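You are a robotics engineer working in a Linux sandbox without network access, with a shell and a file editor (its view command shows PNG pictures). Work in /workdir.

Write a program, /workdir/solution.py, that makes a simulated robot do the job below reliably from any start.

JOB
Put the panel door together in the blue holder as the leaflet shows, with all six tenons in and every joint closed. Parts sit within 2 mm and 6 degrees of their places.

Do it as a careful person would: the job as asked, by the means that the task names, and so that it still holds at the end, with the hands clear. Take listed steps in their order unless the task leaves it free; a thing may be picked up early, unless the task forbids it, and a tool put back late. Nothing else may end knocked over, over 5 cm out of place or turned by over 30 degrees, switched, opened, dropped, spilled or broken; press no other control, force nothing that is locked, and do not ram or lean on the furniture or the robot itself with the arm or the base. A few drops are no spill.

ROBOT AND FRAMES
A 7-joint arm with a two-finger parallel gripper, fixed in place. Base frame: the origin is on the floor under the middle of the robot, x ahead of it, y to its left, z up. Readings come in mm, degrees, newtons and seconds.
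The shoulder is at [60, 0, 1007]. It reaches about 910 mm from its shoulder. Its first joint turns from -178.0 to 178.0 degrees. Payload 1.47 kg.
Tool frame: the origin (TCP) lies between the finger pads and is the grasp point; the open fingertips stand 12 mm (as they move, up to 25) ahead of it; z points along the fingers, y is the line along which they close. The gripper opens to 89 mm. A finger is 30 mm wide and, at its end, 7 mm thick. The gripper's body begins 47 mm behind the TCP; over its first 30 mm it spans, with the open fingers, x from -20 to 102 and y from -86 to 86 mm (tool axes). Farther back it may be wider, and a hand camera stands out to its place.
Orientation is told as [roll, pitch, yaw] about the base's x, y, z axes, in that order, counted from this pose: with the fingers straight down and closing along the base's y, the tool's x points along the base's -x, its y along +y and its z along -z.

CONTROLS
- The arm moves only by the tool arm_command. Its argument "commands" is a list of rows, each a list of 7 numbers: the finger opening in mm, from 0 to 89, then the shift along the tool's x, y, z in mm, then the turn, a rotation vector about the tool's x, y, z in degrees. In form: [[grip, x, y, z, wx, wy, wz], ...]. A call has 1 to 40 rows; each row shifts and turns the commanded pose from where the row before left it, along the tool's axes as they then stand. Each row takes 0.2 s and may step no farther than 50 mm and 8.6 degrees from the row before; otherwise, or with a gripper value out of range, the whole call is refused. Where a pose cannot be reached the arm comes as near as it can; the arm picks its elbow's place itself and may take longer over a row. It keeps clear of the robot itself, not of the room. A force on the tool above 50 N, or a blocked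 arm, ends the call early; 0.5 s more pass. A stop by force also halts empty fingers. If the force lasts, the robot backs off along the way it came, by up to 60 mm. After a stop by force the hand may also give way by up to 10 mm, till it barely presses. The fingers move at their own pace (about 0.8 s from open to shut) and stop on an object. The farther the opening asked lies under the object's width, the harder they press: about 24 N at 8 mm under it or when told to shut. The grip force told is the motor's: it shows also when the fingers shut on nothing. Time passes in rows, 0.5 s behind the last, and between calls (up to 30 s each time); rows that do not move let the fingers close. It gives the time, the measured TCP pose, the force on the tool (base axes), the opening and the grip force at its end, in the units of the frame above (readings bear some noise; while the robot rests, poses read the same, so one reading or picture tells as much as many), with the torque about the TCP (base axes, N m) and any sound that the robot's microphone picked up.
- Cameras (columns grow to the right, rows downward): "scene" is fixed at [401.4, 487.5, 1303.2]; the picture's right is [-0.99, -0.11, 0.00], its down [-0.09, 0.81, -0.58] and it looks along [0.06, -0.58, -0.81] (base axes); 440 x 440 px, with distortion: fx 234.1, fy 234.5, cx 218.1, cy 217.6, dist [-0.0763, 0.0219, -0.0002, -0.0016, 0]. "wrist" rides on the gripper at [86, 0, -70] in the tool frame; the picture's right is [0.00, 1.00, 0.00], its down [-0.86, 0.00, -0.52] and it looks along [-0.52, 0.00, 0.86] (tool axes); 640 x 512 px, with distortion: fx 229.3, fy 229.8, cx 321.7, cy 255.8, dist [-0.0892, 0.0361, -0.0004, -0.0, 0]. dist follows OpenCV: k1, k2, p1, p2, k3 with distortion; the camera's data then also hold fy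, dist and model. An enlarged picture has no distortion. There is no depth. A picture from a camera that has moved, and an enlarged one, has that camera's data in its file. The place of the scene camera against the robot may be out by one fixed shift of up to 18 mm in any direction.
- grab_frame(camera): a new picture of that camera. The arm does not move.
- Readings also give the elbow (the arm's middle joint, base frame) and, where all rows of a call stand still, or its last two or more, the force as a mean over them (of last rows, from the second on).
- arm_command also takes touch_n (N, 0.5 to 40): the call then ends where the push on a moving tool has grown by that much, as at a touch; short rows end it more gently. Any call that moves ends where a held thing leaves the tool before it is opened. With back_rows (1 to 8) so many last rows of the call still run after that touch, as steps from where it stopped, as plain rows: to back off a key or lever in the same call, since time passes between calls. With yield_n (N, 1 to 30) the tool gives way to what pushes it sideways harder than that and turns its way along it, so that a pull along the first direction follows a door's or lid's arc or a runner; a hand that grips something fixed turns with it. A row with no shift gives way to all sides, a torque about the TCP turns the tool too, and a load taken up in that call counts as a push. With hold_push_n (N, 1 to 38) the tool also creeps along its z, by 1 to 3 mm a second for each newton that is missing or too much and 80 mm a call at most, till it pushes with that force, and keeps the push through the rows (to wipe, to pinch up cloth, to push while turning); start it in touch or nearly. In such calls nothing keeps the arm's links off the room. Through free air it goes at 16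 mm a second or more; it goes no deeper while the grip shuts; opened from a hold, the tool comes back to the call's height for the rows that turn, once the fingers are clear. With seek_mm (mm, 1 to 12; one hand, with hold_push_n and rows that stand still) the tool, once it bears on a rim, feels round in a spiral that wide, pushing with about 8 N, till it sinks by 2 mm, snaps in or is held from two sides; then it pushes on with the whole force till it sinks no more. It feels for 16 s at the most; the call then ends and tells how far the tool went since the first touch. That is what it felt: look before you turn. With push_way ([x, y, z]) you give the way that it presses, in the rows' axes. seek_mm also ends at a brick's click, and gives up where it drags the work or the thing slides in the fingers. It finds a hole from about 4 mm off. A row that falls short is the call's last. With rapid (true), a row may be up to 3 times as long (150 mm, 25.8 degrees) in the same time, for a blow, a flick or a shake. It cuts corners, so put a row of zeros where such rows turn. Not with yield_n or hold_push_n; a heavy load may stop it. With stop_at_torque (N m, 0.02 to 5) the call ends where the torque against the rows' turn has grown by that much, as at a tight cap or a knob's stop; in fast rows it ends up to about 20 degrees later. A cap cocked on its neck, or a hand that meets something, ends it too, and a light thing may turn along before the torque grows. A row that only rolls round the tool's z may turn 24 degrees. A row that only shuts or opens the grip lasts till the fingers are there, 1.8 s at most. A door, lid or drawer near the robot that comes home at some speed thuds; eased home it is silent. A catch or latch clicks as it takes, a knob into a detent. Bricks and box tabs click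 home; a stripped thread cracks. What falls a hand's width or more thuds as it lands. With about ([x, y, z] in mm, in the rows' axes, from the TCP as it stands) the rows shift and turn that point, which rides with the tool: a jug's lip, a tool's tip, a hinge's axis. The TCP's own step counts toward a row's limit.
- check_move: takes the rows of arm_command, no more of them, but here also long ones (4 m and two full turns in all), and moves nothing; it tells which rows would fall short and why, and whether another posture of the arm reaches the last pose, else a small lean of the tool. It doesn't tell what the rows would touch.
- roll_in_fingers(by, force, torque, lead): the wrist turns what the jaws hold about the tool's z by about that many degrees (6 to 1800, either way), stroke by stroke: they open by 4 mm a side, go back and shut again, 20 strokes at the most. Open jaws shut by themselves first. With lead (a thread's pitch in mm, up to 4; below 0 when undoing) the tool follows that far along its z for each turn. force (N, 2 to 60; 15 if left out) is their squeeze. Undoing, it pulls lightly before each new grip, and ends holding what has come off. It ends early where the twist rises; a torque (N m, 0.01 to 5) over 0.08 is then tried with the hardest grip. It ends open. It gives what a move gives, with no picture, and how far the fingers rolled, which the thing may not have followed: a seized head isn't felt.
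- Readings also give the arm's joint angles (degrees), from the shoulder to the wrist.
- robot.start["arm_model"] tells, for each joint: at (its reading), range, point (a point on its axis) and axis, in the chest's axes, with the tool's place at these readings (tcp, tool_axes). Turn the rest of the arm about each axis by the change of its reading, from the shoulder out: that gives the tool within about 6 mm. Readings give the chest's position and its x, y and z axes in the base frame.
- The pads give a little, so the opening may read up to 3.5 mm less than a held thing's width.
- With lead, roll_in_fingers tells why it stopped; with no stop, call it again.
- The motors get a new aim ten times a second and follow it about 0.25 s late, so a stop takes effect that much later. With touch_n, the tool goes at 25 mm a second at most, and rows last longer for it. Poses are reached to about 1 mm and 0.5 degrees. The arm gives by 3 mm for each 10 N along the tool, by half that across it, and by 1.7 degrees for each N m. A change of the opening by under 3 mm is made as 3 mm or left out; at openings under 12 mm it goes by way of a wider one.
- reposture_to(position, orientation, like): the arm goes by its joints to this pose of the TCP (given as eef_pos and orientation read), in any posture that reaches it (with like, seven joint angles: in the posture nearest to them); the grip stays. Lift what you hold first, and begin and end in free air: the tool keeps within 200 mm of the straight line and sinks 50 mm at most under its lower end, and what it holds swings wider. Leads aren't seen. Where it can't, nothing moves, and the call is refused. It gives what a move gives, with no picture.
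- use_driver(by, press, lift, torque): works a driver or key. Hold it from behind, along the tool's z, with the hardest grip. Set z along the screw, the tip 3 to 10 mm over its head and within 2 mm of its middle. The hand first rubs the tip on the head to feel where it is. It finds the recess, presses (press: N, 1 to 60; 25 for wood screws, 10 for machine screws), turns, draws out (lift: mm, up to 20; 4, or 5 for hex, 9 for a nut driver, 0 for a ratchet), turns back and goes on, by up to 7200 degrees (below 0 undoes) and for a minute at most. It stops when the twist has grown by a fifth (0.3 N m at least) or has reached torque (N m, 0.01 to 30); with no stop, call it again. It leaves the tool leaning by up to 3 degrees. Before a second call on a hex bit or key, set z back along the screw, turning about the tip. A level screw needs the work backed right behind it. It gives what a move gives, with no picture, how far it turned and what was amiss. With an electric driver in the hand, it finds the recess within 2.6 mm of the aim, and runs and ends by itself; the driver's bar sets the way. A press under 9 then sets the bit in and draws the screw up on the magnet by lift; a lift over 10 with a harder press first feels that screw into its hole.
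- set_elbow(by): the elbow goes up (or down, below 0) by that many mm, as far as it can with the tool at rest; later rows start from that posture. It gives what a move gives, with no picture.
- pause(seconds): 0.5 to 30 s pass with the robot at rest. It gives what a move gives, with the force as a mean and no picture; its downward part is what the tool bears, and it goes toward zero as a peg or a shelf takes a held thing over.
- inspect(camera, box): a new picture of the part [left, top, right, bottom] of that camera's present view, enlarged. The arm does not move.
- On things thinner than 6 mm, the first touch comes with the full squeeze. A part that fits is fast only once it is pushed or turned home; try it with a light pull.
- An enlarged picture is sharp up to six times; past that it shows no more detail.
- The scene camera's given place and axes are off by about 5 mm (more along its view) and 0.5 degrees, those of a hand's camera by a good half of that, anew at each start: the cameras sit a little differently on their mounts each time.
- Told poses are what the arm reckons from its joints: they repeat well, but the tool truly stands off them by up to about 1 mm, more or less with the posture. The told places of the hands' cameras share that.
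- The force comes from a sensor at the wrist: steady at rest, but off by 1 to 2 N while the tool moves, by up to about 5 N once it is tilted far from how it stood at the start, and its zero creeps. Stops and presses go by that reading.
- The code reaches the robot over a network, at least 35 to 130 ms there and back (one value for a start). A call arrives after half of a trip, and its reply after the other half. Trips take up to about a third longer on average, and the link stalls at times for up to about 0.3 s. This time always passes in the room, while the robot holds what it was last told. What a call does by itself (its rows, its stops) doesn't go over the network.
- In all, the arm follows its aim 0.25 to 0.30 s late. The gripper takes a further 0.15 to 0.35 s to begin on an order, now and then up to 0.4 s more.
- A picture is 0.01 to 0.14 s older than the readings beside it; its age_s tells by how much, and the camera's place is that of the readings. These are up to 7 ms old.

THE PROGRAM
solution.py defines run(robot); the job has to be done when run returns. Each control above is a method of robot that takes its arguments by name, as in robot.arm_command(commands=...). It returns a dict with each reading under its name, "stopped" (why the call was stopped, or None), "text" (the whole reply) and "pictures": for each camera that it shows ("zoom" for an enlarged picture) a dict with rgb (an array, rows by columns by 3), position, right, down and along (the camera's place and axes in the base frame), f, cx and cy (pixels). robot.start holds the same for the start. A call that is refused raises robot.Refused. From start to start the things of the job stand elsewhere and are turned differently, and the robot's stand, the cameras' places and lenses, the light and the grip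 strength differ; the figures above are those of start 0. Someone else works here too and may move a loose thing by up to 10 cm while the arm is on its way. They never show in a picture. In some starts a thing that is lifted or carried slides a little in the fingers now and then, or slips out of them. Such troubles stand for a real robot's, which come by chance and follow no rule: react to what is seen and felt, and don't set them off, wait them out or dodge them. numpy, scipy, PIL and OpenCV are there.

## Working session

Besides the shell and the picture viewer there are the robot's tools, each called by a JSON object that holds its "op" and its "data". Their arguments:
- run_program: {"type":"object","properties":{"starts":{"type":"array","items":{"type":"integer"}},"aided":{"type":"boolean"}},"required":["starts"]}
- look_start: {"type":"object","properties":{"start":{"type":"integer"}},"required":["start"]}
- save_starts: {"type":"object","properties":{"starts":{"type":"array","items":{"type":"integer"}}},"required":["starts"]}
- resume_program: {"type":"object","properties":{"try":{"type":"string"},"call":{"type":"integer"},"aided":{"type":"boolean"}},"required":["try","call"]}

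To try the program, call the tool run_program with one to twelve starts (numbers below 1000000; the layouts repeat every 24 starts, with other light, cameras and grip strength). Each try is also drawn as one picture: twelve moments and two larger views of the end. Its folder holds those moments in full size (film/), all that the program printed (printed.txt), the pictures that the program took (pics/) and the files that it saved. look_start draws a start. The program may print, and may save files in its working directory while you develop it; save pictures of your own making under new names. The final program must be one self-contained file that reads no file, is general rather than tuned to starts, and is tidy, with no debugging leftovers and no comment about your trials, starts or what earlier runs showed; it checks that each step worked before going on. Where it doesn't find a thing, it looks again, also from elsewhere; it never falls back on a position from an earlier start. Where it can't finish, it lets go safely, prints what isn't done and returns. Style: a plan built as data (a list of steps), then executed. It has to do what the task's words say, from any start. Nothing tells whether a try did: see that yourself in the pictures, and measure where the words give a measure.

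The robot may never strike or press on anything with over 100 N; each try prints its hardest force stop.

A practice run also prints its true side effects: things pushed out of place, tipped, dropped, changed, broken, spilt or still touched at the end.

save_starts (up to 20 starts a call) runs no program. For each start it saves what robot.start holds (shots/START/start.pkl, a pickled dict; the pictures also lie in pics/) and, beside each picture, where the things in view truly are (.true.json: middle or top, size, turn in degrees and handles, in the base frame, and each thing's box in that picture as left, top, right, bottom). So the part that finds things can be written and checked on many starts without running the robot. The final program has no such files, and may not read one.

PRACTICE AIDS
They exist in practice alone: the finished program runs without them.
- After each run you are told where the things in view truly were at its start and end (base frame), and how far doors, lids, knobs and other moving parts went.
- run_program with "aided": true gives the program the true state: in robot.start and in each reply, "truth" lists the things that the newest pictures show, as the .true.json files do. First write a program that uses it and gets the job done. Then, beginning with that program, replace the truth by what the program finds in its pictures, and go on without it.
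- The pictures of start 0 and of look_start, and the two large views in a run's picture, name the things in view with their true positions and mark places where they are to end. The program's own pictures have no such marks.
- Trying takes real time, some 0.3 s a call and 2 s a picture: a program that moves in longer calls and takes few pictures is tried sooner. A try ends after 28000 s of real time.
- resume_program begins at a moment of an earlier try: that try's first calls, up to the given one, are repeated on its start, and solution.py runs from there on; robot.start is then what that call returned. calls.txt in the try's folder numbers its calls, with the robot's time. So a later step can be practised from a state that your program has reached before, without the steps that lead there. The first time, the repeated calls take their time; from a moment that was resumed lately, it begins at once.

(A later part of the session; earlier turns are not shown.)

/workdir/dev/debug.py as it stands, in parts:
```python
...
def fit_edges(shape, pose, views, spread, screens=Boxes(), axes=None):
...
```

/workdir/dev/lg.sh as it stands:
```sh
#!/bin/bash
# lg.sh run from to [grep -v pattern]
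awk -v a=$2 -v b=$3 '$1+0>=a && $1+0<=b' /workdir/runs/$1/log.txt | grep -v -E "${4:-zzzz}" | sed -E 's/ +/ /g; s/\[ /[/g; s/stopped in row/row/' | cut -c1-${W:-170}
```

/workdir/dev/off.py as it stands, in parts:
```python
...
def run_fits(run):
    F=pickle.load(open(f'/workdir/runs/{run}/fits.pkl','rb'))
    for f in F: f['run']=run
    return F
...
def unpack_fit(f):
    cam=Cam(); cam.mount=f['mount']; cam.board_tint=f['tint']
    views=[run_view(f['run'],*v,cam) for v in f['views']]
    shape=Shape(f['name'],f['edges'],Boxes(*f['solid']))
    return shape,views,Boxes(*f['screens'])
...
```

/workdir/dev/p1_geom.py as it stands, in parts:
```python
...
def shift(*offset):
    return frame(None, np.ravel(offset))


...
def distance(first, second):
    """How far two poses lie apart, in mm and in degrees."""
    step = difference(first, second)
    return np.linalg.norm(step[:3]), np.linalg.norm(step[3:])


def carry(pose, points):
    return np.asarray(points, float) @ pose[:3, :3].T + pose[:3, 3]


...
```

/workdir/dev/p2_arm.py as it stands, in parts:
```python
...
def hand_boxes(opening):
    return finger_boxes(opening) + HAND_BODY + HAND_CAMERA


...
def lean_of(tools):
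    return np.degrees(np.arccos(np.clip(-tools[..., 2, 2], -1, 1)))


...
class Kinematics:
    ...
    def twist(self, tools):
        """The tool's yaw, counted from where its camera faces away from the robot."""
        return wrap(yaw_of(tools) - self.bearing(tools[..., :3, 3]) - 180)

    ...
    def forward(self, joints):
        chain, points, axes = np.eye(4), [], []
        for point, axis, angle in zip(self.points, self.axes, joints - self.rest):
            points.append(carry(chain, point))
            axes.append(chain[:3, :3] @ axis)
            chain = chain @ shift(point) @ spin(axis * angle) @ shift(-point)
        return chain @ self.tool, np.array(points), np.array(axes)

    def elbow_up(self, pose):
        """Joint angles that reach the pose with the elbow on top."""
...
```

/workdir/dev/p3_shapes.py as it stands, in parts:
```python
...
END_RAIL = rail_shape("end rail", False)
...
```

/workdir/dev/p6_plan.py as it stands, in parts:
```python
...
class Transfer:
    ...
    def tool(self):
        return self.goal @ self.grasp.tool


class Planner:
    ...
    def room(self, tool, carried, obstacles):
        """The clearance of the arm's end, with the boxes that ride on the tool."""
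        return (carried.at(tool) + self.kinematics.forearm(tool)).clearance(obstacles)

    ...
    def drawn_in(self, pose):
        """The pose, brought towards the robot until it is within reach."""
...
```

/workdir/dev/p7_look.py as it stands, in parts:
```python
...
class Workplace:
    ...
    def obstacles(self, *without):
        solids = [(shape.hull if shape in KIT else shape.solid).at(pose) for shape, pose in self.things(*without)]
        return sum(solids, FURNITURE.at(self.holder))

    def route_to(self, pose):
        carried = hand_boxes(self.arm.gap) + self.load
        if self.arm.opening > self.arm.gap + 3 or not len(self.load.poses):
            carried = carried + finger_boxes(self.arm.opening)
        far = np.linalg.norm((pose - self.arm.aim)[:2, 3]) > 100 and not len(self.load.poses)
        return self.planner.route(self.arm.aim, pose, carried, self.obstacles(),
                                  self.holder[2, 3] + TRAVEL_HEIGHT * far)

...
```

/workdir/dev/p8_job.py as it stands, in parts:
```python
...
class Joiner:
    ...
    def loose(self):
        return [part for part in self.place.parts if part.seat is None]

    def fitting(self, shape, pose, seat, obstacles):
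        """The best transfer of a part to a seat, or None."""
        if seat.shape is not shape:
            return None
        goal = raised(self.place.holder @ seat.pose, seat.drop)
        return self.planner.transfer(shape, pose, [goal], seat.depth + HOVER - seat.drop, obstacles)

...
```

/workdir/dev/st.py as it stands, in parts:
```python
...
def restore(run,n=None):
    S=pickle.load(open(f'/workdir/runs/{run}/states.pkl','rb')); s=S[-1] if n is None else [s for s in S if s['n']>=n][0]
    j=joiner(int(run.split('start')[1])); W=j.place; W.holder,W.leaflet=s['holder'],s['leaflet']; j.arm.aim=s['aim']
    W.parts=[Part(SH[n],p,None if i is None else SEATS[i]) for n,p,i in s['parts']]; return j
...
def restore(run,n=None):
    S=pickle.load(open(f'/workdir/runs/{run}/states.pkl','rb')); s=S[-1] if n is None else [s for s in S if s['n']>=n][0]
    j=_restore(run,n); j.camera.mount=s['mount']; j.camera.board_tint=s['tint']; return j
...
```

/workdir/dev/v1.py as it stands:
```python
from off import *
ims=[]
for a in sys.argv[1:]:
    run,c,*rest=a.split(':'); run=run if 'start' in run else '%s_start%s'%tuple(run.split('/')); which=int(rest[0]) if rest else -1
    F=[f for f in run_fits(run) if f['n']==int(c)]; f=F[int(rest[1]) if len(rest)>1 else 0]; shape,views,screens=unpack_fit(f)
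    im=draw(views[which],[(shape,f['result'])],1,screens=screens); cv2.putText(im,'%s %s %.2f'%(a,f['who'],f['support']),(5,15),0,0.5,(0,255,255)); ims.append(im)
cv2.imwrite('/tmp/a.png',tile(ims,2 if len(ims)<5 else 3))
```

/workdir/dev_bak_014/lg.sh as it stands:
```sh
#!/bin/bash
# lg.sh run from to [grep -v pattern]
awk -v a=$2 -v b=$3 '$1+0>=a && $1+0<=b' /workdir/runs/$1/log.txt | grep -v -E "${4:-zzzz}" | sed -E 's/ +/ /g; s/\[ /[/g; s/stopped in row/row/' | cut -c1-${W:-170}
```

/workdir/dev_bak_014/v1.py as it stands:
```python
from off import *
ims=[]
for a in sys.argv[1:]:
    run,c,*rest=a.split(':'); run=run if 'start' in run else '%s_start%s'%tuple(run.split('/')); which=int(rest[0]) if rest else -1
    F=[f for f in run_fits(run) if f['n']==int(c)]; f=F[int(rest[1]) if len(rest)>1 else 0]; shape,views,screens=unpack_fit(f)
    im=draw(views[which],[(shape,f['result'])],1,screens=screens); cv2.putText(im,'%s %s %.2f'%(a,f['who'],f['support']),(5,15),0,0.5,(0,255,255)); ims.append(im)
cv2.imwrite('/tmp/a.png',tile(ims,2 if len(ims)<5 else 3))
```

```bash
cd /workdir/dev; W=200 ./lg.sh 017_start54 25 50 | grep -v tenon | head -40; python v1.py 017/54:36 017/54:38 017/54:40 017/54:42 017/54:44 017/54:46
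```

```text
026 74 fit slot_votes stile [26] [-0. -0.05 -0.16 -2.02 0.01 0. ] sup 0.83 n 452
026 74 votes (105, np.int64(12))
026 74 votes (0, 0)
028 76 fit slot_votes stile [28] [0. -0.2 -0.97 -2.05 -0.02 0. ] sup 1.00 n 302
028 76 votes (104, np.int64(82))
028 76 votes (0, 0)
030 78 fit slot_votes stile [30] [-0. 0.54 -0.37 -2.25 0.01 0.02] sup 1.00 n 297
030 78 votes (105, np.int64(94))
030 78 votes (0, 0)
032 83 fit slot_votes middle rail [32] [1.38 0.01 -2.41 0.01 0.14 -1.2 ] sup 0.94 n 389
032 83 votes (37, np.int64(35))
032 83 votes (77, np.int64(19))
034 86 fit slot_votes middle rail [34] [0.62 0.27 -2.15 0. -0.27 -1.18] sup 0.96 n 453
034 86 votes (93, np.int64(88))
034 86 votes (31, np.int64(2))
036 87 fit slot_votes middle rail [36] [-0.82 -1.11 1.22 -0.88 0.04 -0.07] sup 1.00 n 276
036 87 votes (85, np.int64(85))
036 87 votes (21, np.int64(7))
038 90 fit slot_votes middle rail [38] [-1.67 -2.22 1.54 -0.2 -0.08 0.28] sup 0.95 n 349
038 90 votes (55, np.int64(51))
038 90 votes (19, np.int64(6))
040 93 fit slot_votes middle rail [40] [-0.78 -1.31 0.39 0.01 -0.05 -0.38] sup 0.97 n 420
040 93 votes (18, np.int64(17))
040 93 votes (86, np.int64(63))
042 95 fit slot_votes middle rail [42] [0.2 -2.5 0.8 -0.23 -0.36 -0.5 ] sup 0.98 n 374
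042 95 votes (18, np.int64(14))
042 95 votes (76, np.int64(26))
044 99 fit slot_votes middle rail [44] [-0. 0. -0. -0. -0. 0.] sup 0.00 n 0
044 99 votes (0, 0)
044 99 votes (0, 0)
046 101 fit slot_votes middle rail [46] [1.55 -1.91 0.19 -0.21 -0.61 -0.31] sup 0.96 n 338
046 101 votes (16, np.int64(13))
046 101 votes (66, np.int64(30))
048 105 fit slot_votes middle rail [48] [-0.31 1.15 -2.37 0.01 -0.04 -0.45] sup 0.95 n 380
048 105 votes (87, np.int64(87))
048 105 votes (28, np.int64(27))
050 107 fit slot_votes middle rail [50] [1.33 0.98 -1.43 0.03 0.03 0.47] sup 0.89 n 384
050 107 votes (26, np.int64(26))
050 107 votes (84, np.int64(83))
050 107 STOCK [655.23 31.83 758.55] True ['panel@[632.5 -269.4 817.4] yaw-90 tilt1.8', 'panel@[532.4 -269.6 818.8] yaw-90 tilt2.1', 'stile@[485.1 31.7 768.6] yaw90 tilt180.0', 'stile@[560.2 31.6 768.6
```

View /tmp/a.png

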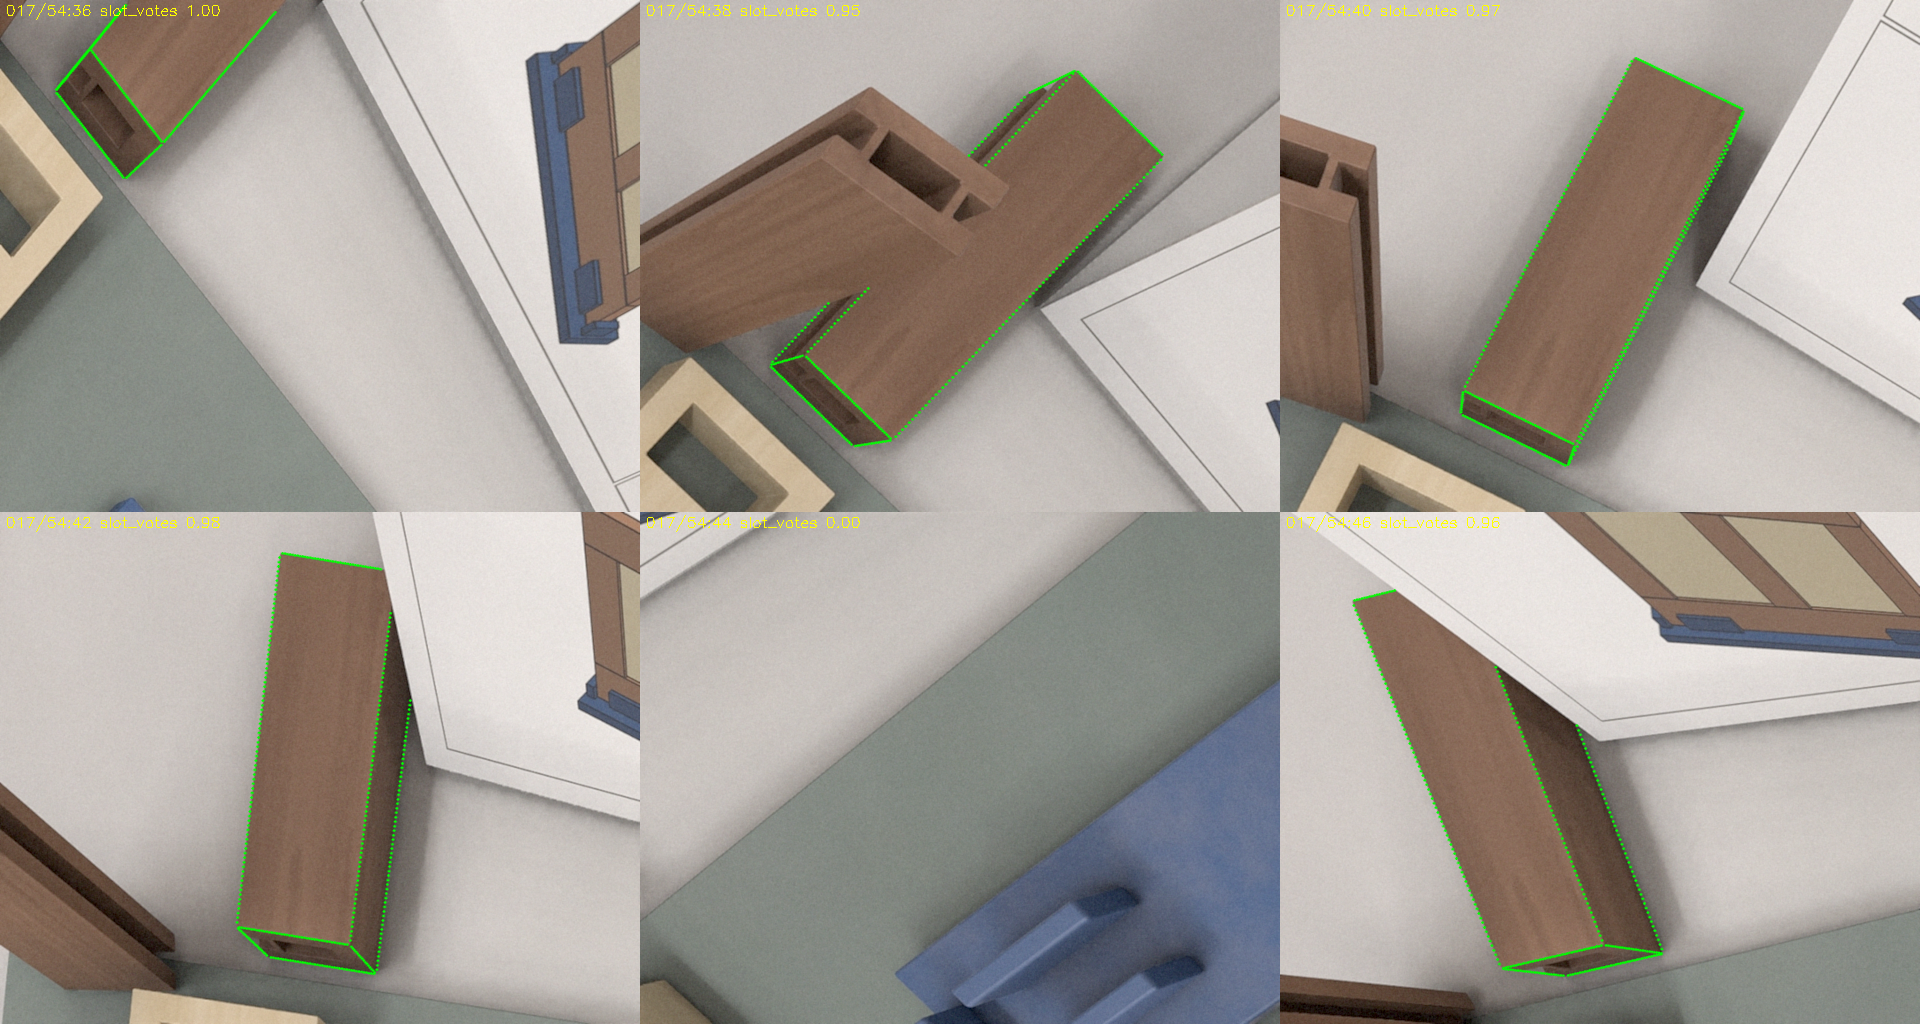

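```bash
cd /workdir/dev; cat > /tmp/a.py <<'E'
from st import *
j=restore('017_start49',227); W=j.place; K=j.arm.kinematics
print(K.limits.T)
part=[p for p in j.loose() if p.shape is END_RAIL and p.pose[1,3]<0][0]; seat=SEATS[6]
t=j.fitting(part.shape,part.pose,seat,W.obstacles(part)); tool=part.pose@t.grasp.tool
print('tool',tool[:3,3],tool[:3,2],K.twist(tool),K.elbow_up(tool),distance(K.forward(K.elbow_up(tool))[0],tool))
print('goal',t.tool[:3,3],t.tool[:3,2],K.twist(t.tool),K.elbow_up(t.tool))
m=[v for f in run_fits('017_start49') if f['n']==229 for v in f['views']][0]; j.arm.aim=m[1]; j.arm.gap=j.arm.opening=31
point=carry(part.pose,t.grasp.contact)
for extra in range(0,240,20):
    pose=j.planner.drawn_in(shift(point-carry(tool,(0.4*extra,0,90+extra)))@tool)
    if j.planner.room(pose,hand_boxes(31),W.obstacles())>15: break
print(extra)
for p in W.route_to(pose):
    q=K.elbow_up(p); print(p[:3,3].round(),lean_of(p).round(),K.twist(p).round(),q.round(),np.round(distance(K.forward(q)[0],p),1))
E
PYTHONPATH=. python /tmp/a.py; ls ../runs/017_start49; ls ../runs/017_start49/film; cat ../runs/017_start49/printed.txt | tail -5
```

```text
calls.txt
film
film.png
fits.pkl
log.txt
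pics
printed.txt
solution.py
states.pkl
00_0s.png
01_19s.png
02_74s.png
03_98s.png
04_125s.png
05_154s.png
06_195s.png
07_233s.png
08_277s.png
09_349s.png
10_425s.png
11_490s.png
Not done: three rails onto the tenons, grooves inward.
Not done: two panels down the grooves.
Not done: three tenons into the rails.
Not done: upper stile onto the tenons.
Not done: closing the joints.Traceback (most recent call last):
  File "/tmp/a.py", line 1, in <module>
    from st import *
  File "/workdir/dev/st.py", line 1, in <module>
    from off import *
  File "/workdir/dev/off.py", line 4, in <module>
    exec(compile(open(f).read(),f,'exec'))
    ~~~~^^^^^^^^^^^^^^^^^^^^^^^^^^^^^^^^^^
  File "/workdir/dev/p1_geom.py", line 13, in <module>
    import cv2
ModuleNotFoundError: No module named 'cv2'
```

```bash
cd /workdir/dev; W=170 ./lg.sh 017_start68 272 330 'fit examine|votes' | head -80
```

```text
275 549 fit measure_grip panel [273, 274, 275] [-0.54 -0.58 -5.17 -0.17 0.08 0.11] sup 0.93 n 1367
275 549 fit measure_grip panel [273, 274, 275] [-0.87 -0.37 2.78 -0.25 0.05 0.14] sup 0.89 n 1299
276 552 TRUTH door panel [607. 104. 995.] {'yaw': 90.0, 'tilt': 0}
276 552 settled [-0.09 -0.42 0.07] [-0.09 -0.02 0.06]
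277 554 lower: above 132.66 off [0.23 0.21] dF [-0.3 1.2 5.4] dT [0.07 -0.2 0.02]
278 558 wiggle 1.0 above 132.57 dF [-0.1 1. 4.8] dT [0.06 -0.12 0.01]
279 561 wiggle 1.8 above 132.07 dF [0. 1.1 4.4] dT [0.03 -0.12 -0. ]
280 565 wiggle 2.6 above 131.67 dF [0.4 0.8 3.5] dT [0.03 -0.05 -0.01]
281 567 TRUTH end rail [605. -122. 862.] {'yaw': 90.0, 'tilt': 2}
281 567 TRUTH door panel [606. -48. 863.] {'yaw': -90.0, 'tilt': 2}
281 567 TRUTH door panel [608. 102. 988.] {'yaw': 90.0, 'tilt': 6}
281 567 lower: above 127.16 off [1.16 1.52] dF [-0.2 2.1 6.7] dT [0.06 -0.11 -0. ]
282 570 TRUTH middle rail [606. 26. 863.] {'yaw': 90.0, 'tilt': 176}
282 570 wiggle 1.0 above 125.97 dF [-0.1 1.4 4.7] dT [0.06 -0.12 0.02]
283 574 wiggle 1.8 above 125.46 dF [0. 1. 4.7] dT [0.06 -0.12 0.01]
284 578 wiggle 2.6 above 125.36 dF [0.1 1.1 4.5] dT [0.08 -0.12 0.02]
284 578 enters False
285 579 TRUTH door panel [607. 99. 1016.] {'yaw': 90.0, 'tilt': 7}
289 579 fit measure_grip panel [287, 288, 289] [0.05 0.02 4.51 -0.42 0.04 0.06] sup 0.72 n 1520
289 579 fit measure_grip panel [287, 288, 289] [-0.27 0.32 4.89 -0.46 -0.09 0.32] sup 0.77 n 1415
289 579 fit measure_grip panel [287, 288, 289] [-1.18 -0.03 -1.38 -0.41 -5.53 0.12] sup 0.91 n 1463
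290 583 TRUTH door panel [607. 103. 998.] {'yaw': 90.0, 'tilt': 2}
290 583 settled [-0.01 0. 0.21] [-0.08 -0.15 -0.12]
291 585 TRUTH door panel [607. 103. 991.] {'yaw': 90.0, 'tilt': 2}
291 585 lower: above 129.10 off [0.18 0.02] dF [0. 0. 0.1] dT [-0.01 -0.01 -0. ]
292 586 lower: above 128.59 off [0.63 -0.11] dF [-0.4 1.2 5.4] dT [-0.01 -0.15 0.02]
293 590 wiggle 1.0 above 128.50 dF [-0.2 0.3 4.4] dT [0.01 -0.17 0.02]
294 594 wiggle 1.8 above 128.20 dF [-0.2 0.7 4.2] dT [-0. -0.11 0.02]
295 597 wiggle 2.6 above 128.10 dF [-0.1 1. 4.3] dT [-0. -0.11 0.02]
295 597 enters False
296 598 TRUTH door panel [607. 102. 1017.] {'yaw': 90.0, 'tilt': 3}
300 598 fit measure_grip panel [298, 299, 300] [-0.32 0.18 -0.02 -0.23 -0.11 -0.05] sup 0.83 n 1511
300 598 fit measure_grip panel [298, 299, 300] [0.04 0.39 10.23 -0.27 0. -0.08] sup 0.82 n 1478
300 598 fit measure_grip panel [298, 299, 300] [-0.51 0.15 1.2 -0.21 -0.36 -0.03] sup 0.83 n 1538
303 604 TRUTH door panel [608. 100. 998.] {'yaw': 90.0, 'tilt': 3}
304 606 settled [0.02 -0.55 0. ] [-0.34 -0.06 -0.15]
305 607 lower: above 128.70 off [0.13 -1.63] dF [-0.2 -0.1 0. ] dT [-0.02 0.01 0.02]
306 608 lower: above 127.79 off [0.46 -1.46] dF [-0.3 0.5 3.9] dT [-0.01 -0.12 0.01]
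307 612 wiggle 1.0 above 127.89 dF [-0.4 0.6 4.8] dT [-0. -0.2 0.03]
308 616 wiggle 1.8 above 127.60 dF [-0.3 0.5 3.8] dT [-0. -0.14 0.01]
309 620 wiggle 2.6 above 127.10 dF [-0.2 0.7 3.9] dT [-0. -0.14 0.01]
309 620 enters False
314 621 fit measure_grip panel [312, 313, 314] [-0.01 -0.15 -1. -0.49 0.02 -0.05] sup 0.83 n 1472
314 621 fit measure_grip panel [312, 313, 314] [0.02 0.16 10.92 -0.49 0.01 -0.05] sup 0.83 n 1470
314 621 fit measure_grip panel [312, 313, 314] [-0.05 -0.16 -0.92 -0.48 0.09 -0.04] sup 0.83 n 1472
315 624 settled [0.6 -0.15 -0.41] [0.34 0.06 -0.05]
316 626 lower: above 129.50 off [0.1 1.32] dF [0.2 0. -0.1] dT [0.02 -0. 0. ]
317 627 lower: above 126.20 off [0.42 1.42] dF [0. 0.6 2.2] dT [-0. -0.07 0.01]
317 627 enters True
318 630 TRUTH end rail [606. -128. 864.] {'yaw': 89.0, 'tilt': 7}
318 630 TRUTH middle rail [607. 22. 864.] {'yaw': 89.0, 'tilt': 173}
318 630 TRUTH door panel [607. -53. 868.] {'yaw': -91.0, 'tilt': 7}
318 630 TRUTH door panel [610. 98. 976.] {'yaw': 89.0, 'tilt': 23}
318 630 stop: row 12: touch [0.2 0.6 0.1] gap 6.0
318 630 lower: above 104.82 off [2.17 8.98] dF [0. 0.6 1. ] dT [-0. -0.01 0.01]
319 632 TRUTH end rail [606. 188. 863.] {'yaw': -90.0, 'tilt': 7}
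319 632 TRUTH door panel [607. 120. 956.] {'yaw': 87.0, 'tilt': 38}
320 633 TRUTH door panel [603. 120. 955.] {'yaw': 81.0, 'tilt': 40}
321 633 TRUTH door panel [600. 120. 954.] {'yaw': 77.0, 'tilt': 42}
321 633 fit release panel [321] [-0.26 -0.93 3.06 1.18 -0.06 0.04] sup 0.10 n 291
321 633 SETBACK the panel did not stay in place
322 637 TRUTH door panel [593. 119. 949.] {'yaw': 67.0, 'tilt': 48}
```

```bash
cd /workdir/dev; PYTHONPATH=.:$PYTHONPATH python /tmp/a.py; W=170 ./lg.sh 017_start68 165 275 'fit examine|votes|lower|refit|settled|picked' | head -80
```

```text
[[-175. -116. -175.   -3. -175.  -95. -175.]
 [ 175.  118.  175.  181.  175.  178.  175.]]
tool [ 475.03 -168.37  782.56] [ 0.62 -0.61 -0.5 ] -22.47333302400901 [ -11.17   13.26    0.    151.3  -139.86   47.58  168.57] (np.float64(2.384301055265897e-07), np.float64(2.4629493263814394e-08))
goal [705.9  -83.31 905.83] [-0.    0.5  -0.87] -82.58872777086464 [-17.36  48.34   0.    58.96  28.7   83.45  66.45]
0
[ 706. -134.  920.] 30.0 -78.0 [-22.  55.   0.  45.  28.  92.  66.] [0. 0.]
[ 673. -131.  920.] 26.0 -75.0 [-21.  39.   0.  71.  26.  79.  59.] [0. 0.]
[ 639. -127.  920.] 23.0 -73.0 [-20.  29.   0.  88.  24.  69.  55.] [0. 0.]
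[ 606. -123.  920.] 20.0 -70.0 [-20.  19.   0. 101.  23.  61.  52.] [0. 0.]
[ 572. -118.  920.] 17.0 -67.0 [-19.  11.   0. 114.  21.  54.  49.] [0. 0.]
[ 539. -114.  920.] 16.0 -65.0 [-18.   3.   0. 124.  19.  47.  47.] [0. 0.]
[ 506. -108.  920.] 15.0 -62.0 [-17.  -5.  -0. 135.  17.  41.  47.] [0. 0.]
[ 472. -103.  920.] 16.0 -59.0 [-17. -14.  -0. 144.  13.  36.  47.] [0. 0.]
[439. -97. 920.] 18.0 -56.0 [-16. -23.  -0. 153.   8.  32.  49.] [0. 0.]
[406. -91. 920.] 21.0 -54.0 [-15. -33.  -0. 162.   2.  30.  52.] [0. 0.]
[373. -84. 920.] 24.0 -51.0 [-14. -44.   0. 170.  -4.  30.  55.] [0. 0.]
[ 28.   9. 919.] 27.0 132.0 [ 157.  -75.   -0.  171.    1.  111. -140.] [0. 0.]
[ 36.   7. 919.] 31.0 134.0 [ 152.  -72.   -0.  171.    1.  112. -146.] [0. 0.]
[ 44.   4. 919.] 35.0 137.0 [ 148.  -69.   -0.  171.    1.  113. -153.] [0. 0.]
[ 52.   2. 919.] 39.0 140.0 [ 145.  -66.   -0.  171.    1.  114. -159.] [0. 0.]
[ 60.  -0. 919.] 43.0 -37.0 [125. -65.  17. 171.   5. 115. 175.] [0.  5.4]
[ 69.  -3. 919.] 47.0 -35.0 [126. -60.  13. 172.   3. 115. 175.] [0.  4.6]
[ 71.  -3. 919.] 52.0 -32.0 [128. -54.  10. 171.   1. 114. 175.] [0.  3.9]
[ 79.  -6. 919.] 56.0 -29.0 [129. -49.   6. 171.  -1. 113. 175.] [0.  2.6]
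[ 81.  -7. 919.] 60.0 -27.0 [131. -43.   3. 171.  -2. 112. 175.] [0.  1.3]
[ 81.  -7. 886.] 60.0 -27.0 [130. -37.   3. 174.  -2. 103. 175.] [0.  1.8]
[ 81.  -7. 854.] 60.0 -27.0 [130. -29.   3. 176.  -2.  93. 175.] [0.  2.4]
[ 81.  -7. 822.] 60.0 -27.0 [130. -18.   3. 177.  -2.  81. 175.] [0.  3.2]
165 353 TRUTH loose tenon [606. 181. 809.] {'yaw': -90.0, 'tilt': 1}
165 353 enters True
166 354 TRUTH loose tenon [606. 181. 804.] {'yaw': -90.0, 'tilt': 1}
167 356 TRUTH loose tenon [606. 181. 799.] {'yaw': -90.0, 'tilt': 0}
169 357 fit release tenon [169] [-0.45 0.4 0.52 0.26 0.09 -0.14] sup 0.90 n 235
169 357 released [0.4 0.45 0.52]
169 357 FIT middle rail@[794.3 413.8 759.7] yaw162 tilt90.0 -> [0. 0. 102.5] w20 lean 45/45 cost 4.0 [-12.68 0. -1.46]
171 362 fit measure_seat assembly [171] [1.59 -0.31 0.05 -0.04 0.03 -0.13] sup 0.92 n 285
180 378 TRUTH middle rail [793. 413. 795.] {'yaw': -70.0, 'tilt': 90}
181 383 TRUTH middle rail [605. 29. 901.] {'yaw': 90.0, 'tilt': 180}
182 383 fit measure_grip middle rail [182] [0.49 -0.49 0.82 0.14 -0.01 -0.11] sup 0.85 n 203
182 383 fit measure_grip middle rail [182] [0.61 -0.45 -0.95 0.11 -0.03 -0.07] sup 0.81 n 231
182 383 fit measure_grip middle rail [182] [1.56 -0.42 0.28 0.09 -0.2 -0.08] sup 0.87 n 203
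183 385 TRUTH middle rail [606. 30. 882.] {'yaw': 90.0, 'tilt': 180}
184 386 TRUTH middle rail [606. 30. 875.] {'yaw': 90.0, 'tilt': 180}
185 388 TRUTH middle rail [606. 30. 871.] {'yaw': 90.0, 'tilt': 180}
185 388 enters True
186 390 TRUTH middle rail [607. 30. 862.] {'yaw': 90.0, 'tilt': 180}
186 390 stop: row 7: touch [-0.1 0.3 0. ] gap 20.1
189 393 fit release middle rail [189] [-0.34 0.17 0.3 0.02 0.19 0.36] sup 0.95 n 252
189 393 released [0.17 0.34 0.3 ]
189 393 FIT end rail@[631.5 266.7 811.2] yaw117 tilt180.0 -> [-150. 0. 102.5] w20 lean 0/0 cost 0.4 [0. 0. -48.]
191 396 fit measure_seat assembly [191] [0.05 0.05 -0.05 -0.04 -0. -0.24] sup 0.93 n 324
200 413 TRUTH end rail [631. 266. 847.] {'yaw': 116.0, 'tilt': 0}
201 419 TRUTH end rail [606. 181. 898.] {'yaw': -90.0, 'tilt': 1}
202 419 fit measure_grip end rail [202] [-0.25 -0.71 -2.89 -0.03 -0.4 -0.04] sup 0.91 n 255
202 419 fit measure_grip end rail [202] [-0.3 -0.66 9.08 -0.04 -0.39 -0.06] sup 0.91 n 255
202 419 fit measure_grip end rail [202] [-1.09 -0.73 -2.46 -0. -0.89 0.01] sup 0.94 n 254
203 421 TRUTH end rail [606. 181. 882.] {'yaw': -90.0, 'tilt': 1}
206 425 TRUTH end rail [606. 181. 875.] {'yaw': -90.0, 'tilt': 0}
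207 427 enters True
208 429 TRUTH end rail [607. 181. 862.] {'yaw': -90.0, 'tilt': 1}
208 429 stop: row 9: touch [-0.1 0.1 0.3] gap 20.1
211 432 fit release end rail [211] [-0.16 -0.57 -0.44 0.04 0.26 0.04] sup 0.94 n 230
211 432 released [0.57 0.16 0.44]
211 432 FIT end rail@[561.3 262.7 811.2] yaw16 tilt180.0 -> [150. 0. 102.5] w20 lean 15/15 cost 0.6 [-1.32 0. -48.36]
213 435 fit measure_seat assembly [213] [-0.57 -0.86 0.1 -0.05 -0. 0.03] sup 0.95 n 323
222 451 TRUTH end rail [561. 262. 847.] {'yaw': 16.0, 'tilt': 0}
223 457 TRUTH end rail [605. -118. 902.] {'yaw': 90.0, 'tilt': 0}
224 457 fit measure_grip end rail [224] [0.04 0.11 0.24 0.36 -0.03 0.1 ] sup 0.85 n 438
224 457 fit measure_grip end rail [224] [0.05 0.03 12.22 0.36 -0.02 0.12] sup 0.86 n 439
224 457 fit measure_grip end rail [224] [0.03 0.11 0.26 0.37 -0.02 0.12] sup 0.86 n 438
225 459 TRUTH end rail [605. -119. 883.] {'yaw': 90.0, 'tilt': 0}
226 461 TRUTH end rail [605. -119. 875.] {'yaw': 90.0, 'tilt': 0}
227 462 enters True
228 465 TRUTH end rail [606. -119. 862.] {'yaw': 90.0, 'tilt': 1}
228 465 stop: row 9: touch [-0.1 0. -0.2] gap 20.1
231 467 fit release end rail [231] [0.6 -0.59 -0.42 -0.07 -0.02 -0.23] sup 0.84 n 307
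231 467 released [-0.59 0.6 0.42]
231 467 FIT panel@[482.2 -270.2 818.6] yaw-90 tilt2.1 -> [75. 0. 101.5] w6 lean 2/0 cost 0.3 [0. 0. 54.]
235 478 fit measure_seat assembly [233, 235] [-1.15 -0.71 0. 0.06 0. -0.42] sup 0.67 n 661
244 493 TRUTH door panel [482. -271. 853.] {'yaw': -90.0, 'tilt': 2}
245 496 TRUTH door panel [605. -43. 1015.] {'yaw': -90.0, 'tilt': 0}
249 496 fit measure_grip panel [247, 248, 249] [-0.36 0.27 0.62 0.05 0.01 0.12] sup 0.95 n 1286
249 496 fit measure_grip panel [247, 248, 249] [-0.01 0.28 11.64 0.03 0.12 0.12] sup 0.95 n 1302
250 500 TRUTH door panel [606. -43. 996.] {'yaw': -90.0, 'tilt': 0}
251 501 TRUTH door panel [606. -43. 988.] {'yaw': -90.0, 'tilt': 0}
252 502 enters True
253 511 TRUTH door panel [606. -43. 866.] {'yaw': -90.0, 'tilt': 0}
254 512 TRUTH door panel [606. -43. 861.] {'yaw': -90.0, 'tilt': 0}
254 512 stop: row 4: touch [-0.4 -1. 0.6] gap 6.0
257 515 fit release panel [257] [0.6 0.06 1.44 -0.26 0.39 0.09] sup 0.95 n 247
257 515 released [0.05 -0.6 1.44]
257 515 FIT panel@[582.2 -270.2 817.9] yaw-90 tilt1.9 -> [-75. 0. 101.5] w6 lean 2/0 cost 0.3 [0. 0. 54.]
261 524 fit measure_seat assembly [259, 261] [-0.54 0.45 -0.01 0.04 0. -0.12] sup 0.84 n 682
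270 542 TRUTH door panel [583. -270. 854.] {'yaw': -90.0, 'tilt': 2}
271 549 TRUTH door panel [606. 105. 1009.] {'yaw': 90.0, 'tilt': 0}
275 549 fit measure_grip panel [273, 274, 275] [-0.54 -0.58 -5.17 -0.17 0.08 0.11] sup 0.93 n 1367
275 549 fit measure_grip panel [273, 274, 275] [-0.87 -0.37 2.78 -0.25 0.05 0.14] sup 0.89 n 1299
```

```bash
cd /workdir/dev; python v1.py 017/68:261:0 017/68:261:1 017/68:275:0 017/68:235:0 017/68:235:1 017/68:289:0
```

```text
(no output)
```

View /tmp/a.png

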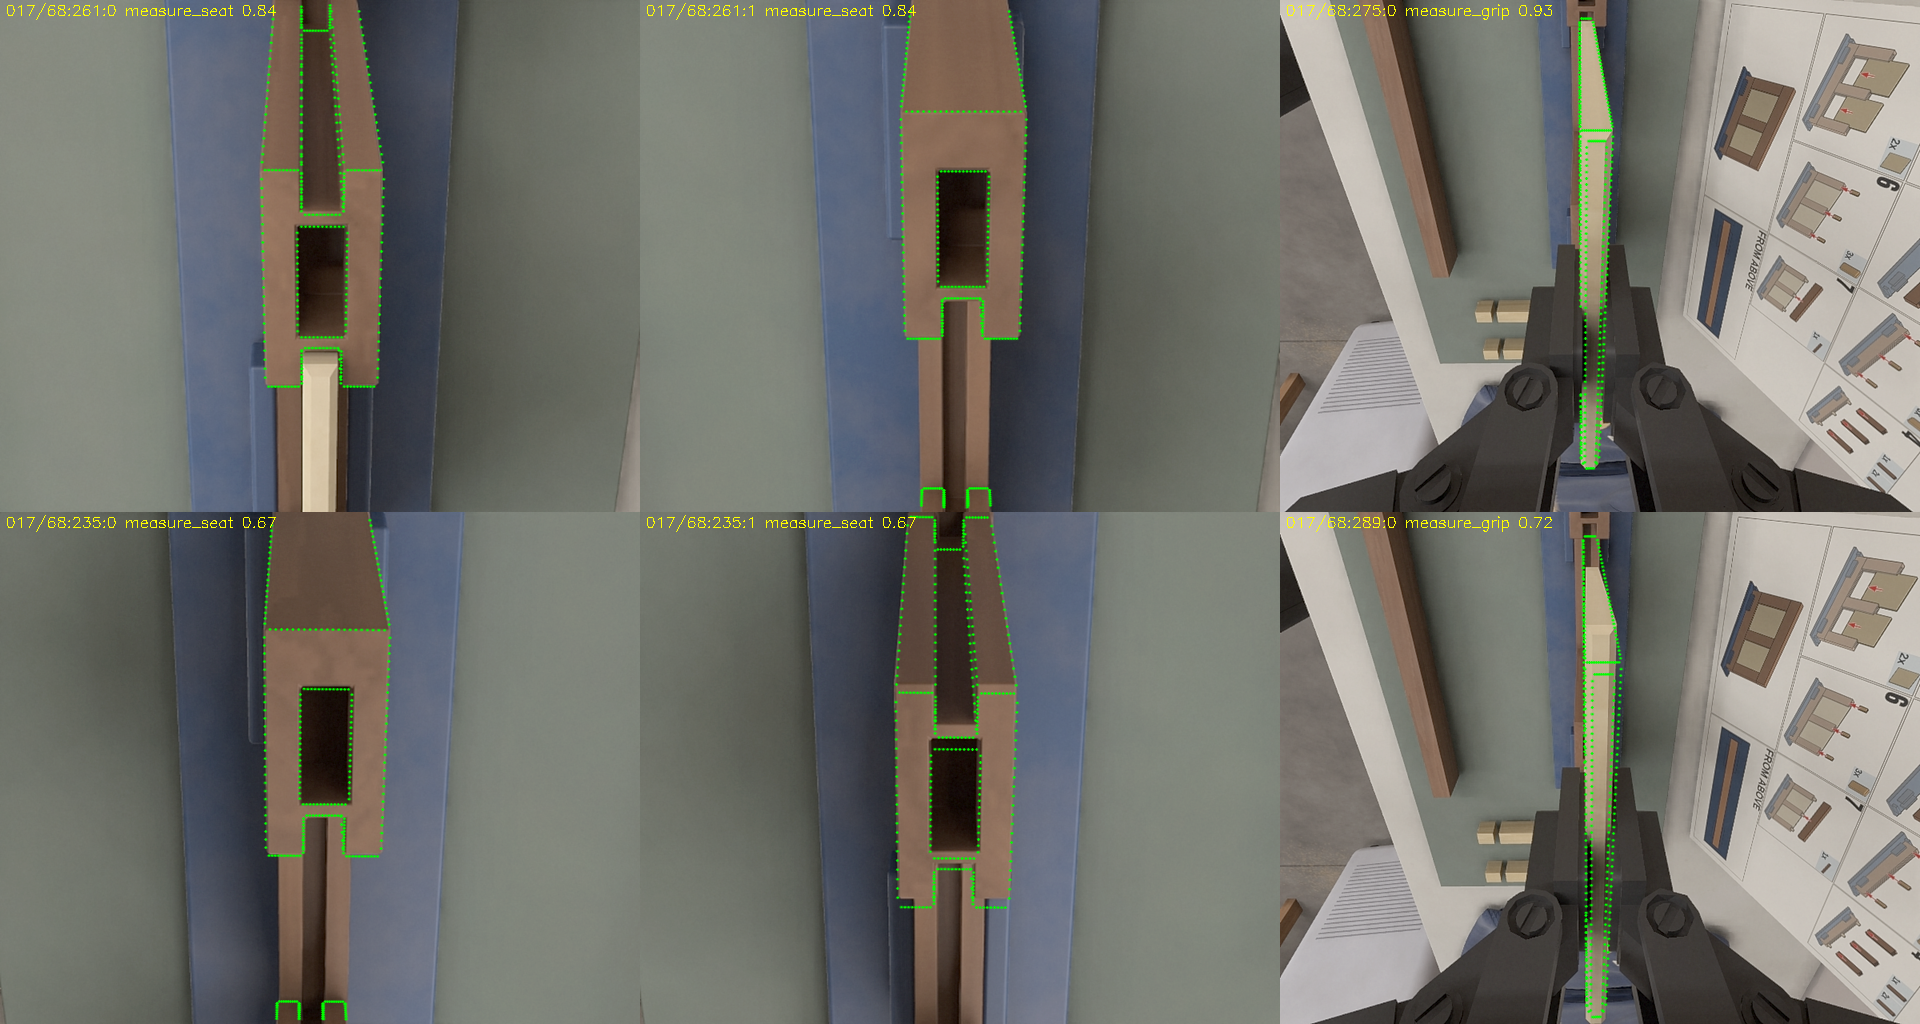

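```bash
cd /workdir; grep STOCK runs/017_start68/log.txt | head -2 | cut -c1-60; cat > solution.py <<'E'
import numpy as np
def run(robot):
    s=robot.start; p0=np.array(s['eef_pos']); print(p0,s['orientation'],s['force'])
    def go(rows,**k): return robot.arm_command(commands=[[0,*r,0,0,0] for r in rows],**k)
    robot.inspect(camera='wrist',box=[267,10,374,96])
    for dx,dy in [(0,0),(0,-0.7),(0,-1.4),(0,-2.1),(0,-2.8),(0,0.7),(0,1.4),(0,2.1),(1,0),(2,0),(3,0),(4,0),(-1,0),(0,0)]:
        o=go([(dx,dy,0),(0,0,0),(0,0,0)]); f0=np.array(o['force']); t0=np.array(o['ft_torque'])
        o=go([(0,0,2.2)]*2+[(0,0,0)]*2); f=np.array(o['force'])-f0
        print(dx,dy,(np.array(o['eef_pos'])-p0).round(1),f.round(1),(np.array(o['ft_torque'])-t0).round(2))
        go([(0,0,-4.4),(0,0,0),(-dx,-dy,0)])
E
```

```text
042    93 STOCK [605.52  30.51 758.67] True ['panel@[ 582.2 
080   174 STOCK [605.52  30.51 758.67] True ['panel@[ 582.2 
```

{"op": "resume_program", "data": {"try": "017_start68", "call": 276, "aided": true}}

```text
start 68: the program ran to its end; ended at 604 s after 43 calls; force stops 0; side effects: dr panel is still touched; picture: runs/018_start68/film.png
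truly, at the start (base frame, mm): door stile middle [519.0, -24.0, 769.0], turned 98.0 degrees; door stile middle [435.0, 30.0, 769.0], turned -90.0 degrees; end rail middle [561.0, 262.0, 811.0], turned 16.0 degrees; middle rail middle [794.0, 413.0, 760.0], turned -179.0 degrees; end rail middle [631.0, 266.0, 811.0], turned 116.0 degrees; loose tenon middle [420.0, 365.0, 767.0], turned -90.0 degrees; loose tenon middle [420.0, 315.0, 767.0], turned -90.0 degrees; loose tenon middle [420.0, 265.0, 767.0], turned -90.0 degrees; loose tenon middle [475.0, 365.0, 767.0], turned -90.0 degrees; loose tenon middle [475.0, 315.0, 767.0], turned -90.0 degrees; loose tenon middle [475.0, 265.0, 767.0], turned -90.0 degrees; door panel middle [482.0, -270.0, 818.0], turned -90.0 degrees; door panel middle [582.0, -270.0, 818.0], turned -90.0 degrees; door parts board middle [545.0, 30.0, 755.0], turned -90.0 degrees; door holder middle [605.0, 30.0, 763.0], turned -90.0 degrees
truly, at the end (base frame, mm): door stile middle [606.0, 31.0, 779.0], turned -90.0 degrees; door stile middle [435.0, 30.0, 769.0], turned -90.0 degrees; end rail middle [605.0, -119.0, 861.0], turned 89.0 degrees; middle rail middle [606.0, 31.0, 861.0], turned 90.0 degrees; end rail middle [606.0, 181.0, 861.0], turned -90.0 degrees; loose tenon middle [420.0, 265.0, 767.0], turned -90.0 degrees; loose tenon middle [475.0, 315.0, 767.0], turned -90.0 degrees; loose tenon middle [475.0, 265.0, 767.0], turned -90.0 degrees; door panel middle [606.0, -44.0, 861.0], turned -90.0 degrees; door panel middle [607.0, 105.0, 995.0], turned 90.0 degrees; door holder middle [605.0, 30.0, 763.0], turned -90.0 degrees; door parts board middle [545.0, 30.0, 755.0], turned -90.0 degrees; door leaflet middle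 [839.0, -45.0, 873.0], turned -88.0 degrees
[ 606.3  105.2 1061.3] [0.3, -0.4, -90.2] [0.1, 0.2, -1.0]
0 0 [ 0.1  0.5 -2.5] [-0.2  0.5  3.3] [-0.13  0.04  0.  ]
0 -0.7 [-0.4  0.4 -2.2] [-0.3  0.2  3.4] [-0.18  0.05 -0.01]
0 -1.4 [-0.9  0.1 -2.7] [-0.2  0.5  3.4] [-0.18  0.05 -0.01]
0 -2.1 [-2.   0.1 -4.1] [0.2 0.3 0.3] [0.03 0.   0.  ]
0 -2.8 [-2.4  0.2 -2.5] [-0.2  0.7  3.2] [-0.09 -0.02  0.  ]
0 0.7 [ 0.6  0.6 -4.7] [-0.2  0.  -0.1] [0.01 0.02 0.01]
0 1.4 [ 1.7 -0.6 -1.4] [-0.2 -1.4  4.4] [0.1  0.   0.01]
0 2.1 [ 2.8 -0.8 -1.7] [-0.3 -0.9  4.1] [0.12 0.   0.01]
1 0 [-0.4  0.9 -4.4] [-0.2  0.1 -0.1] [0.01 0.   0.  ]
2 0 [ 0.1  2.1 -3.8] [-0.4  0.   0.2] [ 0.   -0.03  0.01]
3 0 [-0.3  2.7 -4.5] [-0.1  0.2  0.1] [-0.03 -0.01  0.  ]
4 0 [ 0.2  4.1 -4.1] [-0.2 -0.1  0. ] [-0.02  0.01  0.01]
-1 0 [ 0.  -0.7 -2.3] [-0.2  0.3  3.5] [-0.11  0.02 -0.01]
0 0 [ 0.5  0.3 -2.4] [-0.2  0.5  3.3] [-0.09  0.03  0.  ]
```

```bash
cd /workdir/dev; cat > /tmp/b.py <<'E'
from off import *
import re
def truth_before(run,n,name):
    best=None
    for l in open(f'/workdir/runs/{run}/log.txt'):
        m=re.match(r'(\d+) +\d+ TRUTH (.*) \[(.*)\] (\{.*)',l)
        if m and int(m[1])<=n and name in m[2]: best=(int(m[1]),np.array(m[3].split(),float),m[4])
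    return best
def cases(name,pat='01[67]_*'):
    for d in sorted(glob.glob('/workdir/runs/'+pat)):
        run=os.path.basename(d); last=-100
        for f in run_fits(run):
            if f['who']=='measure_grip' and f['name']==name and f['n']>last:
                if f['n']>last+25: yield run,f,truth_before(run,f['n'],name)
                last=f['n']
if __name__=='__main__':
  for run,f,t in cases('panel'):
    shape,views,screens=unpack_fit(f)
    fr=fit_edges(shape,f['result'],views,(2,0.5,2,0.4,1.5,0.3),axes=f['axes'])
    tilt=lambda p: np.degrees(np.arcsin(p[1,2]))*np.sign(p[2,2])
    print(run[-2:],f['n'],len(views),'lean%2.0f'%lean_of(views[0].tool),'prior',(f['pose'][:3,3]-t[1]).round(1),'fit',(f['result'][:3,3]-t[1]).round(1),'%.1f %.2f'%(tilt(f['result']),f['support']),'free',(fr.pose[:3,3]-t[1]).round(1),'%.1f %.2f'%(tilt(fr.pose),fr.support),t[2][-3:-1],f['n']-t[0])
E
PYTHONPATH=.:$PYTHONPATH python /tmp/b.py
```

```text
28 211 4 lean 0 prior [-0.5 -1.3 -1.4] fit [ 0.7 -0.3 -0.2] -0.2 0.98 free [ 0.7 -0.3 -0.2] -0.2 0.98  0 4
28 240 4 lean 0 prior [-0.4 -1.  -0.3] fit [ 0.7 -0.3  0.9] -0.1 0.97 free [ 0.7 -0.3  0.9] -0.1 0.97  0 4
32 218 2 lean45 prior [-0.4  2.1 -0.7] fit [-0.4  1.4 -1.7] -0.0 0.87 free [-0.3  2.5 -1.6] -1.4 0.90  0 2
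32 246 2 lean30 prior [ 0.1  0.7 -0.3] fit [ 0.2  0.6 -1.5] -0.1 0.94 free [ 0.2  1.5 -1.9] -1.0 0.94  0 2
33 221 4 lean 0 prior [ 0.6 -0.  -0.5] fit [1.  1.2 0.1] 0.4 0.98 free [1.  1.3 0.2] 0.4 0.98  0 4
33 250 4 lean 0 prior [-0.3  1.  -0.6] fit [-0.9  0.9  0.1] -0.2 0.97 free [-0.9  0.9  0.1] -0.2 0.97  0 4
34 232 4 lean 0 prior [0.4 1.8 0.1] fit [-0.2  1.1  0.8] -0.0 0.98 free [-0.2  1.1  0.8] -0.0 0.98  0 4
34 260 4 lean 0 prior [-0.5  1.2 -0.4] fit [-1.1  1.8 -2.9] -0.3 0.83 free [-0.9  3.4 -2.8] -2.6 0.91  0 4
34 374 4 lean15 prior [ -0.3 -15.6  21.6] fit [ -1.4 -15.   21.2] -0.2 0.95 free [ -1.4 -15.   20.2] -0.2 0.96 38 5
35 215 4 lean 0 prior [-0.   0.2 -0.6] fit [0.2 0.1 1. ] -0.0 0.89 free [0.2 0.1 1.1] -0.0 0.89  0 4
35 244 4 lean 0 prior [ 0.4  0.5 -0.9] fit [ 0.4  0.5 -0.4] -0.1 0.94 free [ 0.4  0.5 -0.4] -0.1 0.94  0 4
36 215 4 lean 0 prior [ 0.2  0.6 -0.2] fit [-0.1  0.4  0.5] -0.0 0.87 free [-0.1  0.4  0.5] -0.0 0.87  0 4
36 244 4 lean 0 prior [-0.1 -0.7  0.1] fit [0.7 0.3 0.9] 0.1 0.91 free [0.7 0.4 1. ] 0.1 0.91  0 4
38 212 4 lean 0 prior [ 1.   0.3 12.2] fit [ 0.4 -0.1  6.2] 0.3 0.82 free [ 0.4 -0.2  2.5] -0.1 0.89  0 4
38 244 4 lean 0 prior [ 0.  -0.1  0.1] fit [-0.3  0.6  1.1] 0.1 0.95 free [-0.3  0.7  1.1] 0.1 0.94  0 4
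39 204 4 lean 0 prior [-0.4 -0.9 -0. ] fit [0.2 0.8 1.1] 0.2 0.95 free [0.2 0.9 1.2] 0.2 0.95  0 4
39 234 4 lean 0 prior [ 0.4  0.4 -0.7] fit [-0.4  0.1  0.9] 0.0 0.81 free [-0.4  0.1  1. ] -0.0 0.82  0 4
40 200 4 lean 0 prior [0.6 0.3 0.3] fit [1.1 1.1 1.3] 0.2 0.97 free [1.1 1.2 1.4] 0.2 0.97  0 4
40 230 4 lean 0 prior [0.6 0.8 0.2] fit [1.1 1.3 1.2] -0.1 0.98 free [1.1 1.3 1.2] -0.1 0.98  0 4
41 204 4 lean 0 prior [ 0.1  0.4 -0.1] fit [-0.1  1.1  1.1] 0.1 0.93 free [-0.1  1.1  1.2] 0.1 0.92  0 4
41 236 4 lean 0 prior [ 0.1  1.1 -0.7] fit [ 0.3 -0.2 -2. ] 0.2 0.87 free [ 0.2 -1.4 -2.6] 1.1 0.87  0 4
48 306 2 lean45 prior [  0.4 -12.4  21.6] fit [  0.5 -12.2  21.4] 0.2 0.83 free [ 0.5 -7.5 21.8] 0.2 0.90  1 2
48 389 2 lean45 prior [-0. -0. -0.] fit [0.1 0.8 0.5] 0.0 0.92 free [ 0.2  1.8 -0.6] -0.6 0.88  0 2
48 419 2 lean30 prior [ -0.1 -13.8   2.7] fit [ -0.1 -14.   -0.1] -0.2 0.80 free [  0.  -15.6  -1. ] -1.0 0.82  2 2
48 529 2 lean30 prior [ -0.1 -11.3  -0.5] fit [ -0.1 -11.1  -1.1] -0.1 0.81 free [  0.  -10.6  -1.5] -0.5 0.82  0 2
48 628 2 lean30 prior [  2.4 -11.1  -0. ] fit [  2.6 -11.1  -0.7] -0.2 0.81 free [  2.7 -11.6  -1.1] -0.6 0.81  1 44
48 726 2 lean30 prior [ -0.1 -17.7  -0.4] fit [  0.  -17.3  -0.7] 0.0 0.83 free [  0.1 -17.4  -1.4] -0.4 0.83  0 2
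48 822 2 lean30 prior [  0.4 -21.9   6.1] fit [  0.7 -21.7  -0.1] 0.2 0.74 free [  0.8 -21.9  -1. ] 0.7 0.76  3 2
48 926 2 lean30 prior [ -1.  -23.9  21.7] fit [ -0.6 -23.5  21.3] 0.1 0.83 free [ -0.4 -23.9  20.7] -0.3 0.84  1 68
53 405 4 lean 0 prior [ 0.9  0.4 -0.2] fit [0.8 0.  0.8] 0.1 0.94 free [0.8 0.  0.7] 0.1 0.94  0 4
66 369 4 lean 0 prior [ 0.4 -0.1 -0.4] fit [0.9 0.8 1.1] -0.2 0.91 free [0.9 0.8 1.1] -0.2 0.92  0 4
66 399 4 lean 0 prior [-0.1 -0.1 -0.1] fit [-1.  -0.2  0.4] -0.2 0.96 free [-1.  -0.1  0.4] -0.2 0.97  0 4
67 359 4 lean 0 prior [-0.4  0.9 -0.5] fit [-0.   0.2  0.8] -0.2 0.88 free [-0.   0.2  0.8] -0.2 0.88  0 4
68 249 4 lean 0 prior [-0.1 -0.7  0. ] fit [-0.4 -1.   0.6] -0.2 0.95 free [-0.4 -1.   0.6] -0.2 0.95  0 4
68 275 4 lean 0 prior [-0.3  1.2  5.7] fit [-1.   1.8  0.5] 0.0 0.93 free [-1.   3.3 -1.1] -1.3 0.96  0 4
70 306 4 lean 0 prior [ 0.  -2.  -0.2] fit [ 0.2 -1.5  1.2] 0.0 0.93 free [ 0.2 -1.4  1.3] 0.0 0.94  0 4
70 338 4 lean 0 prior [ 0.1 -2.  -0.4] fit [ 0.3 -1.3  0.5] 0.2 0.88 free [ 0.2 -1.   1.7] 0.4 0.87  0 4
71 495 4 lean 0 prior [ 0.4 -0.4 -0.3] fit [ 0.2 -0.2  0.6] -0.0 0.93 free [ 0.2 -0.2  0.7] 0.0 0.93  0 4
71 591 4 lean 0 prior [ 0.7  0.  -1. ] fit [ 0.5 -0.1  1. ] 0.1 0.93 free [ 0.5 -0.1  1. ] 0.1 0.93  0 4
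```

```bash
cd /workdir/dev; python v1.py 017/68:275:1 017/68:275:2 017/68:275:3 016/34:260:1 016/34:260:2 016/34:260:3; python -c "
import cv2;a=cv2.imread('/tmp/a.png');cv2.imwrite('/tmp/a.png',cv2.resize(a,None,fx=.8,fy=.8,interpolation=cv2.INTER_AREA))"
```

```text
(no output)
```

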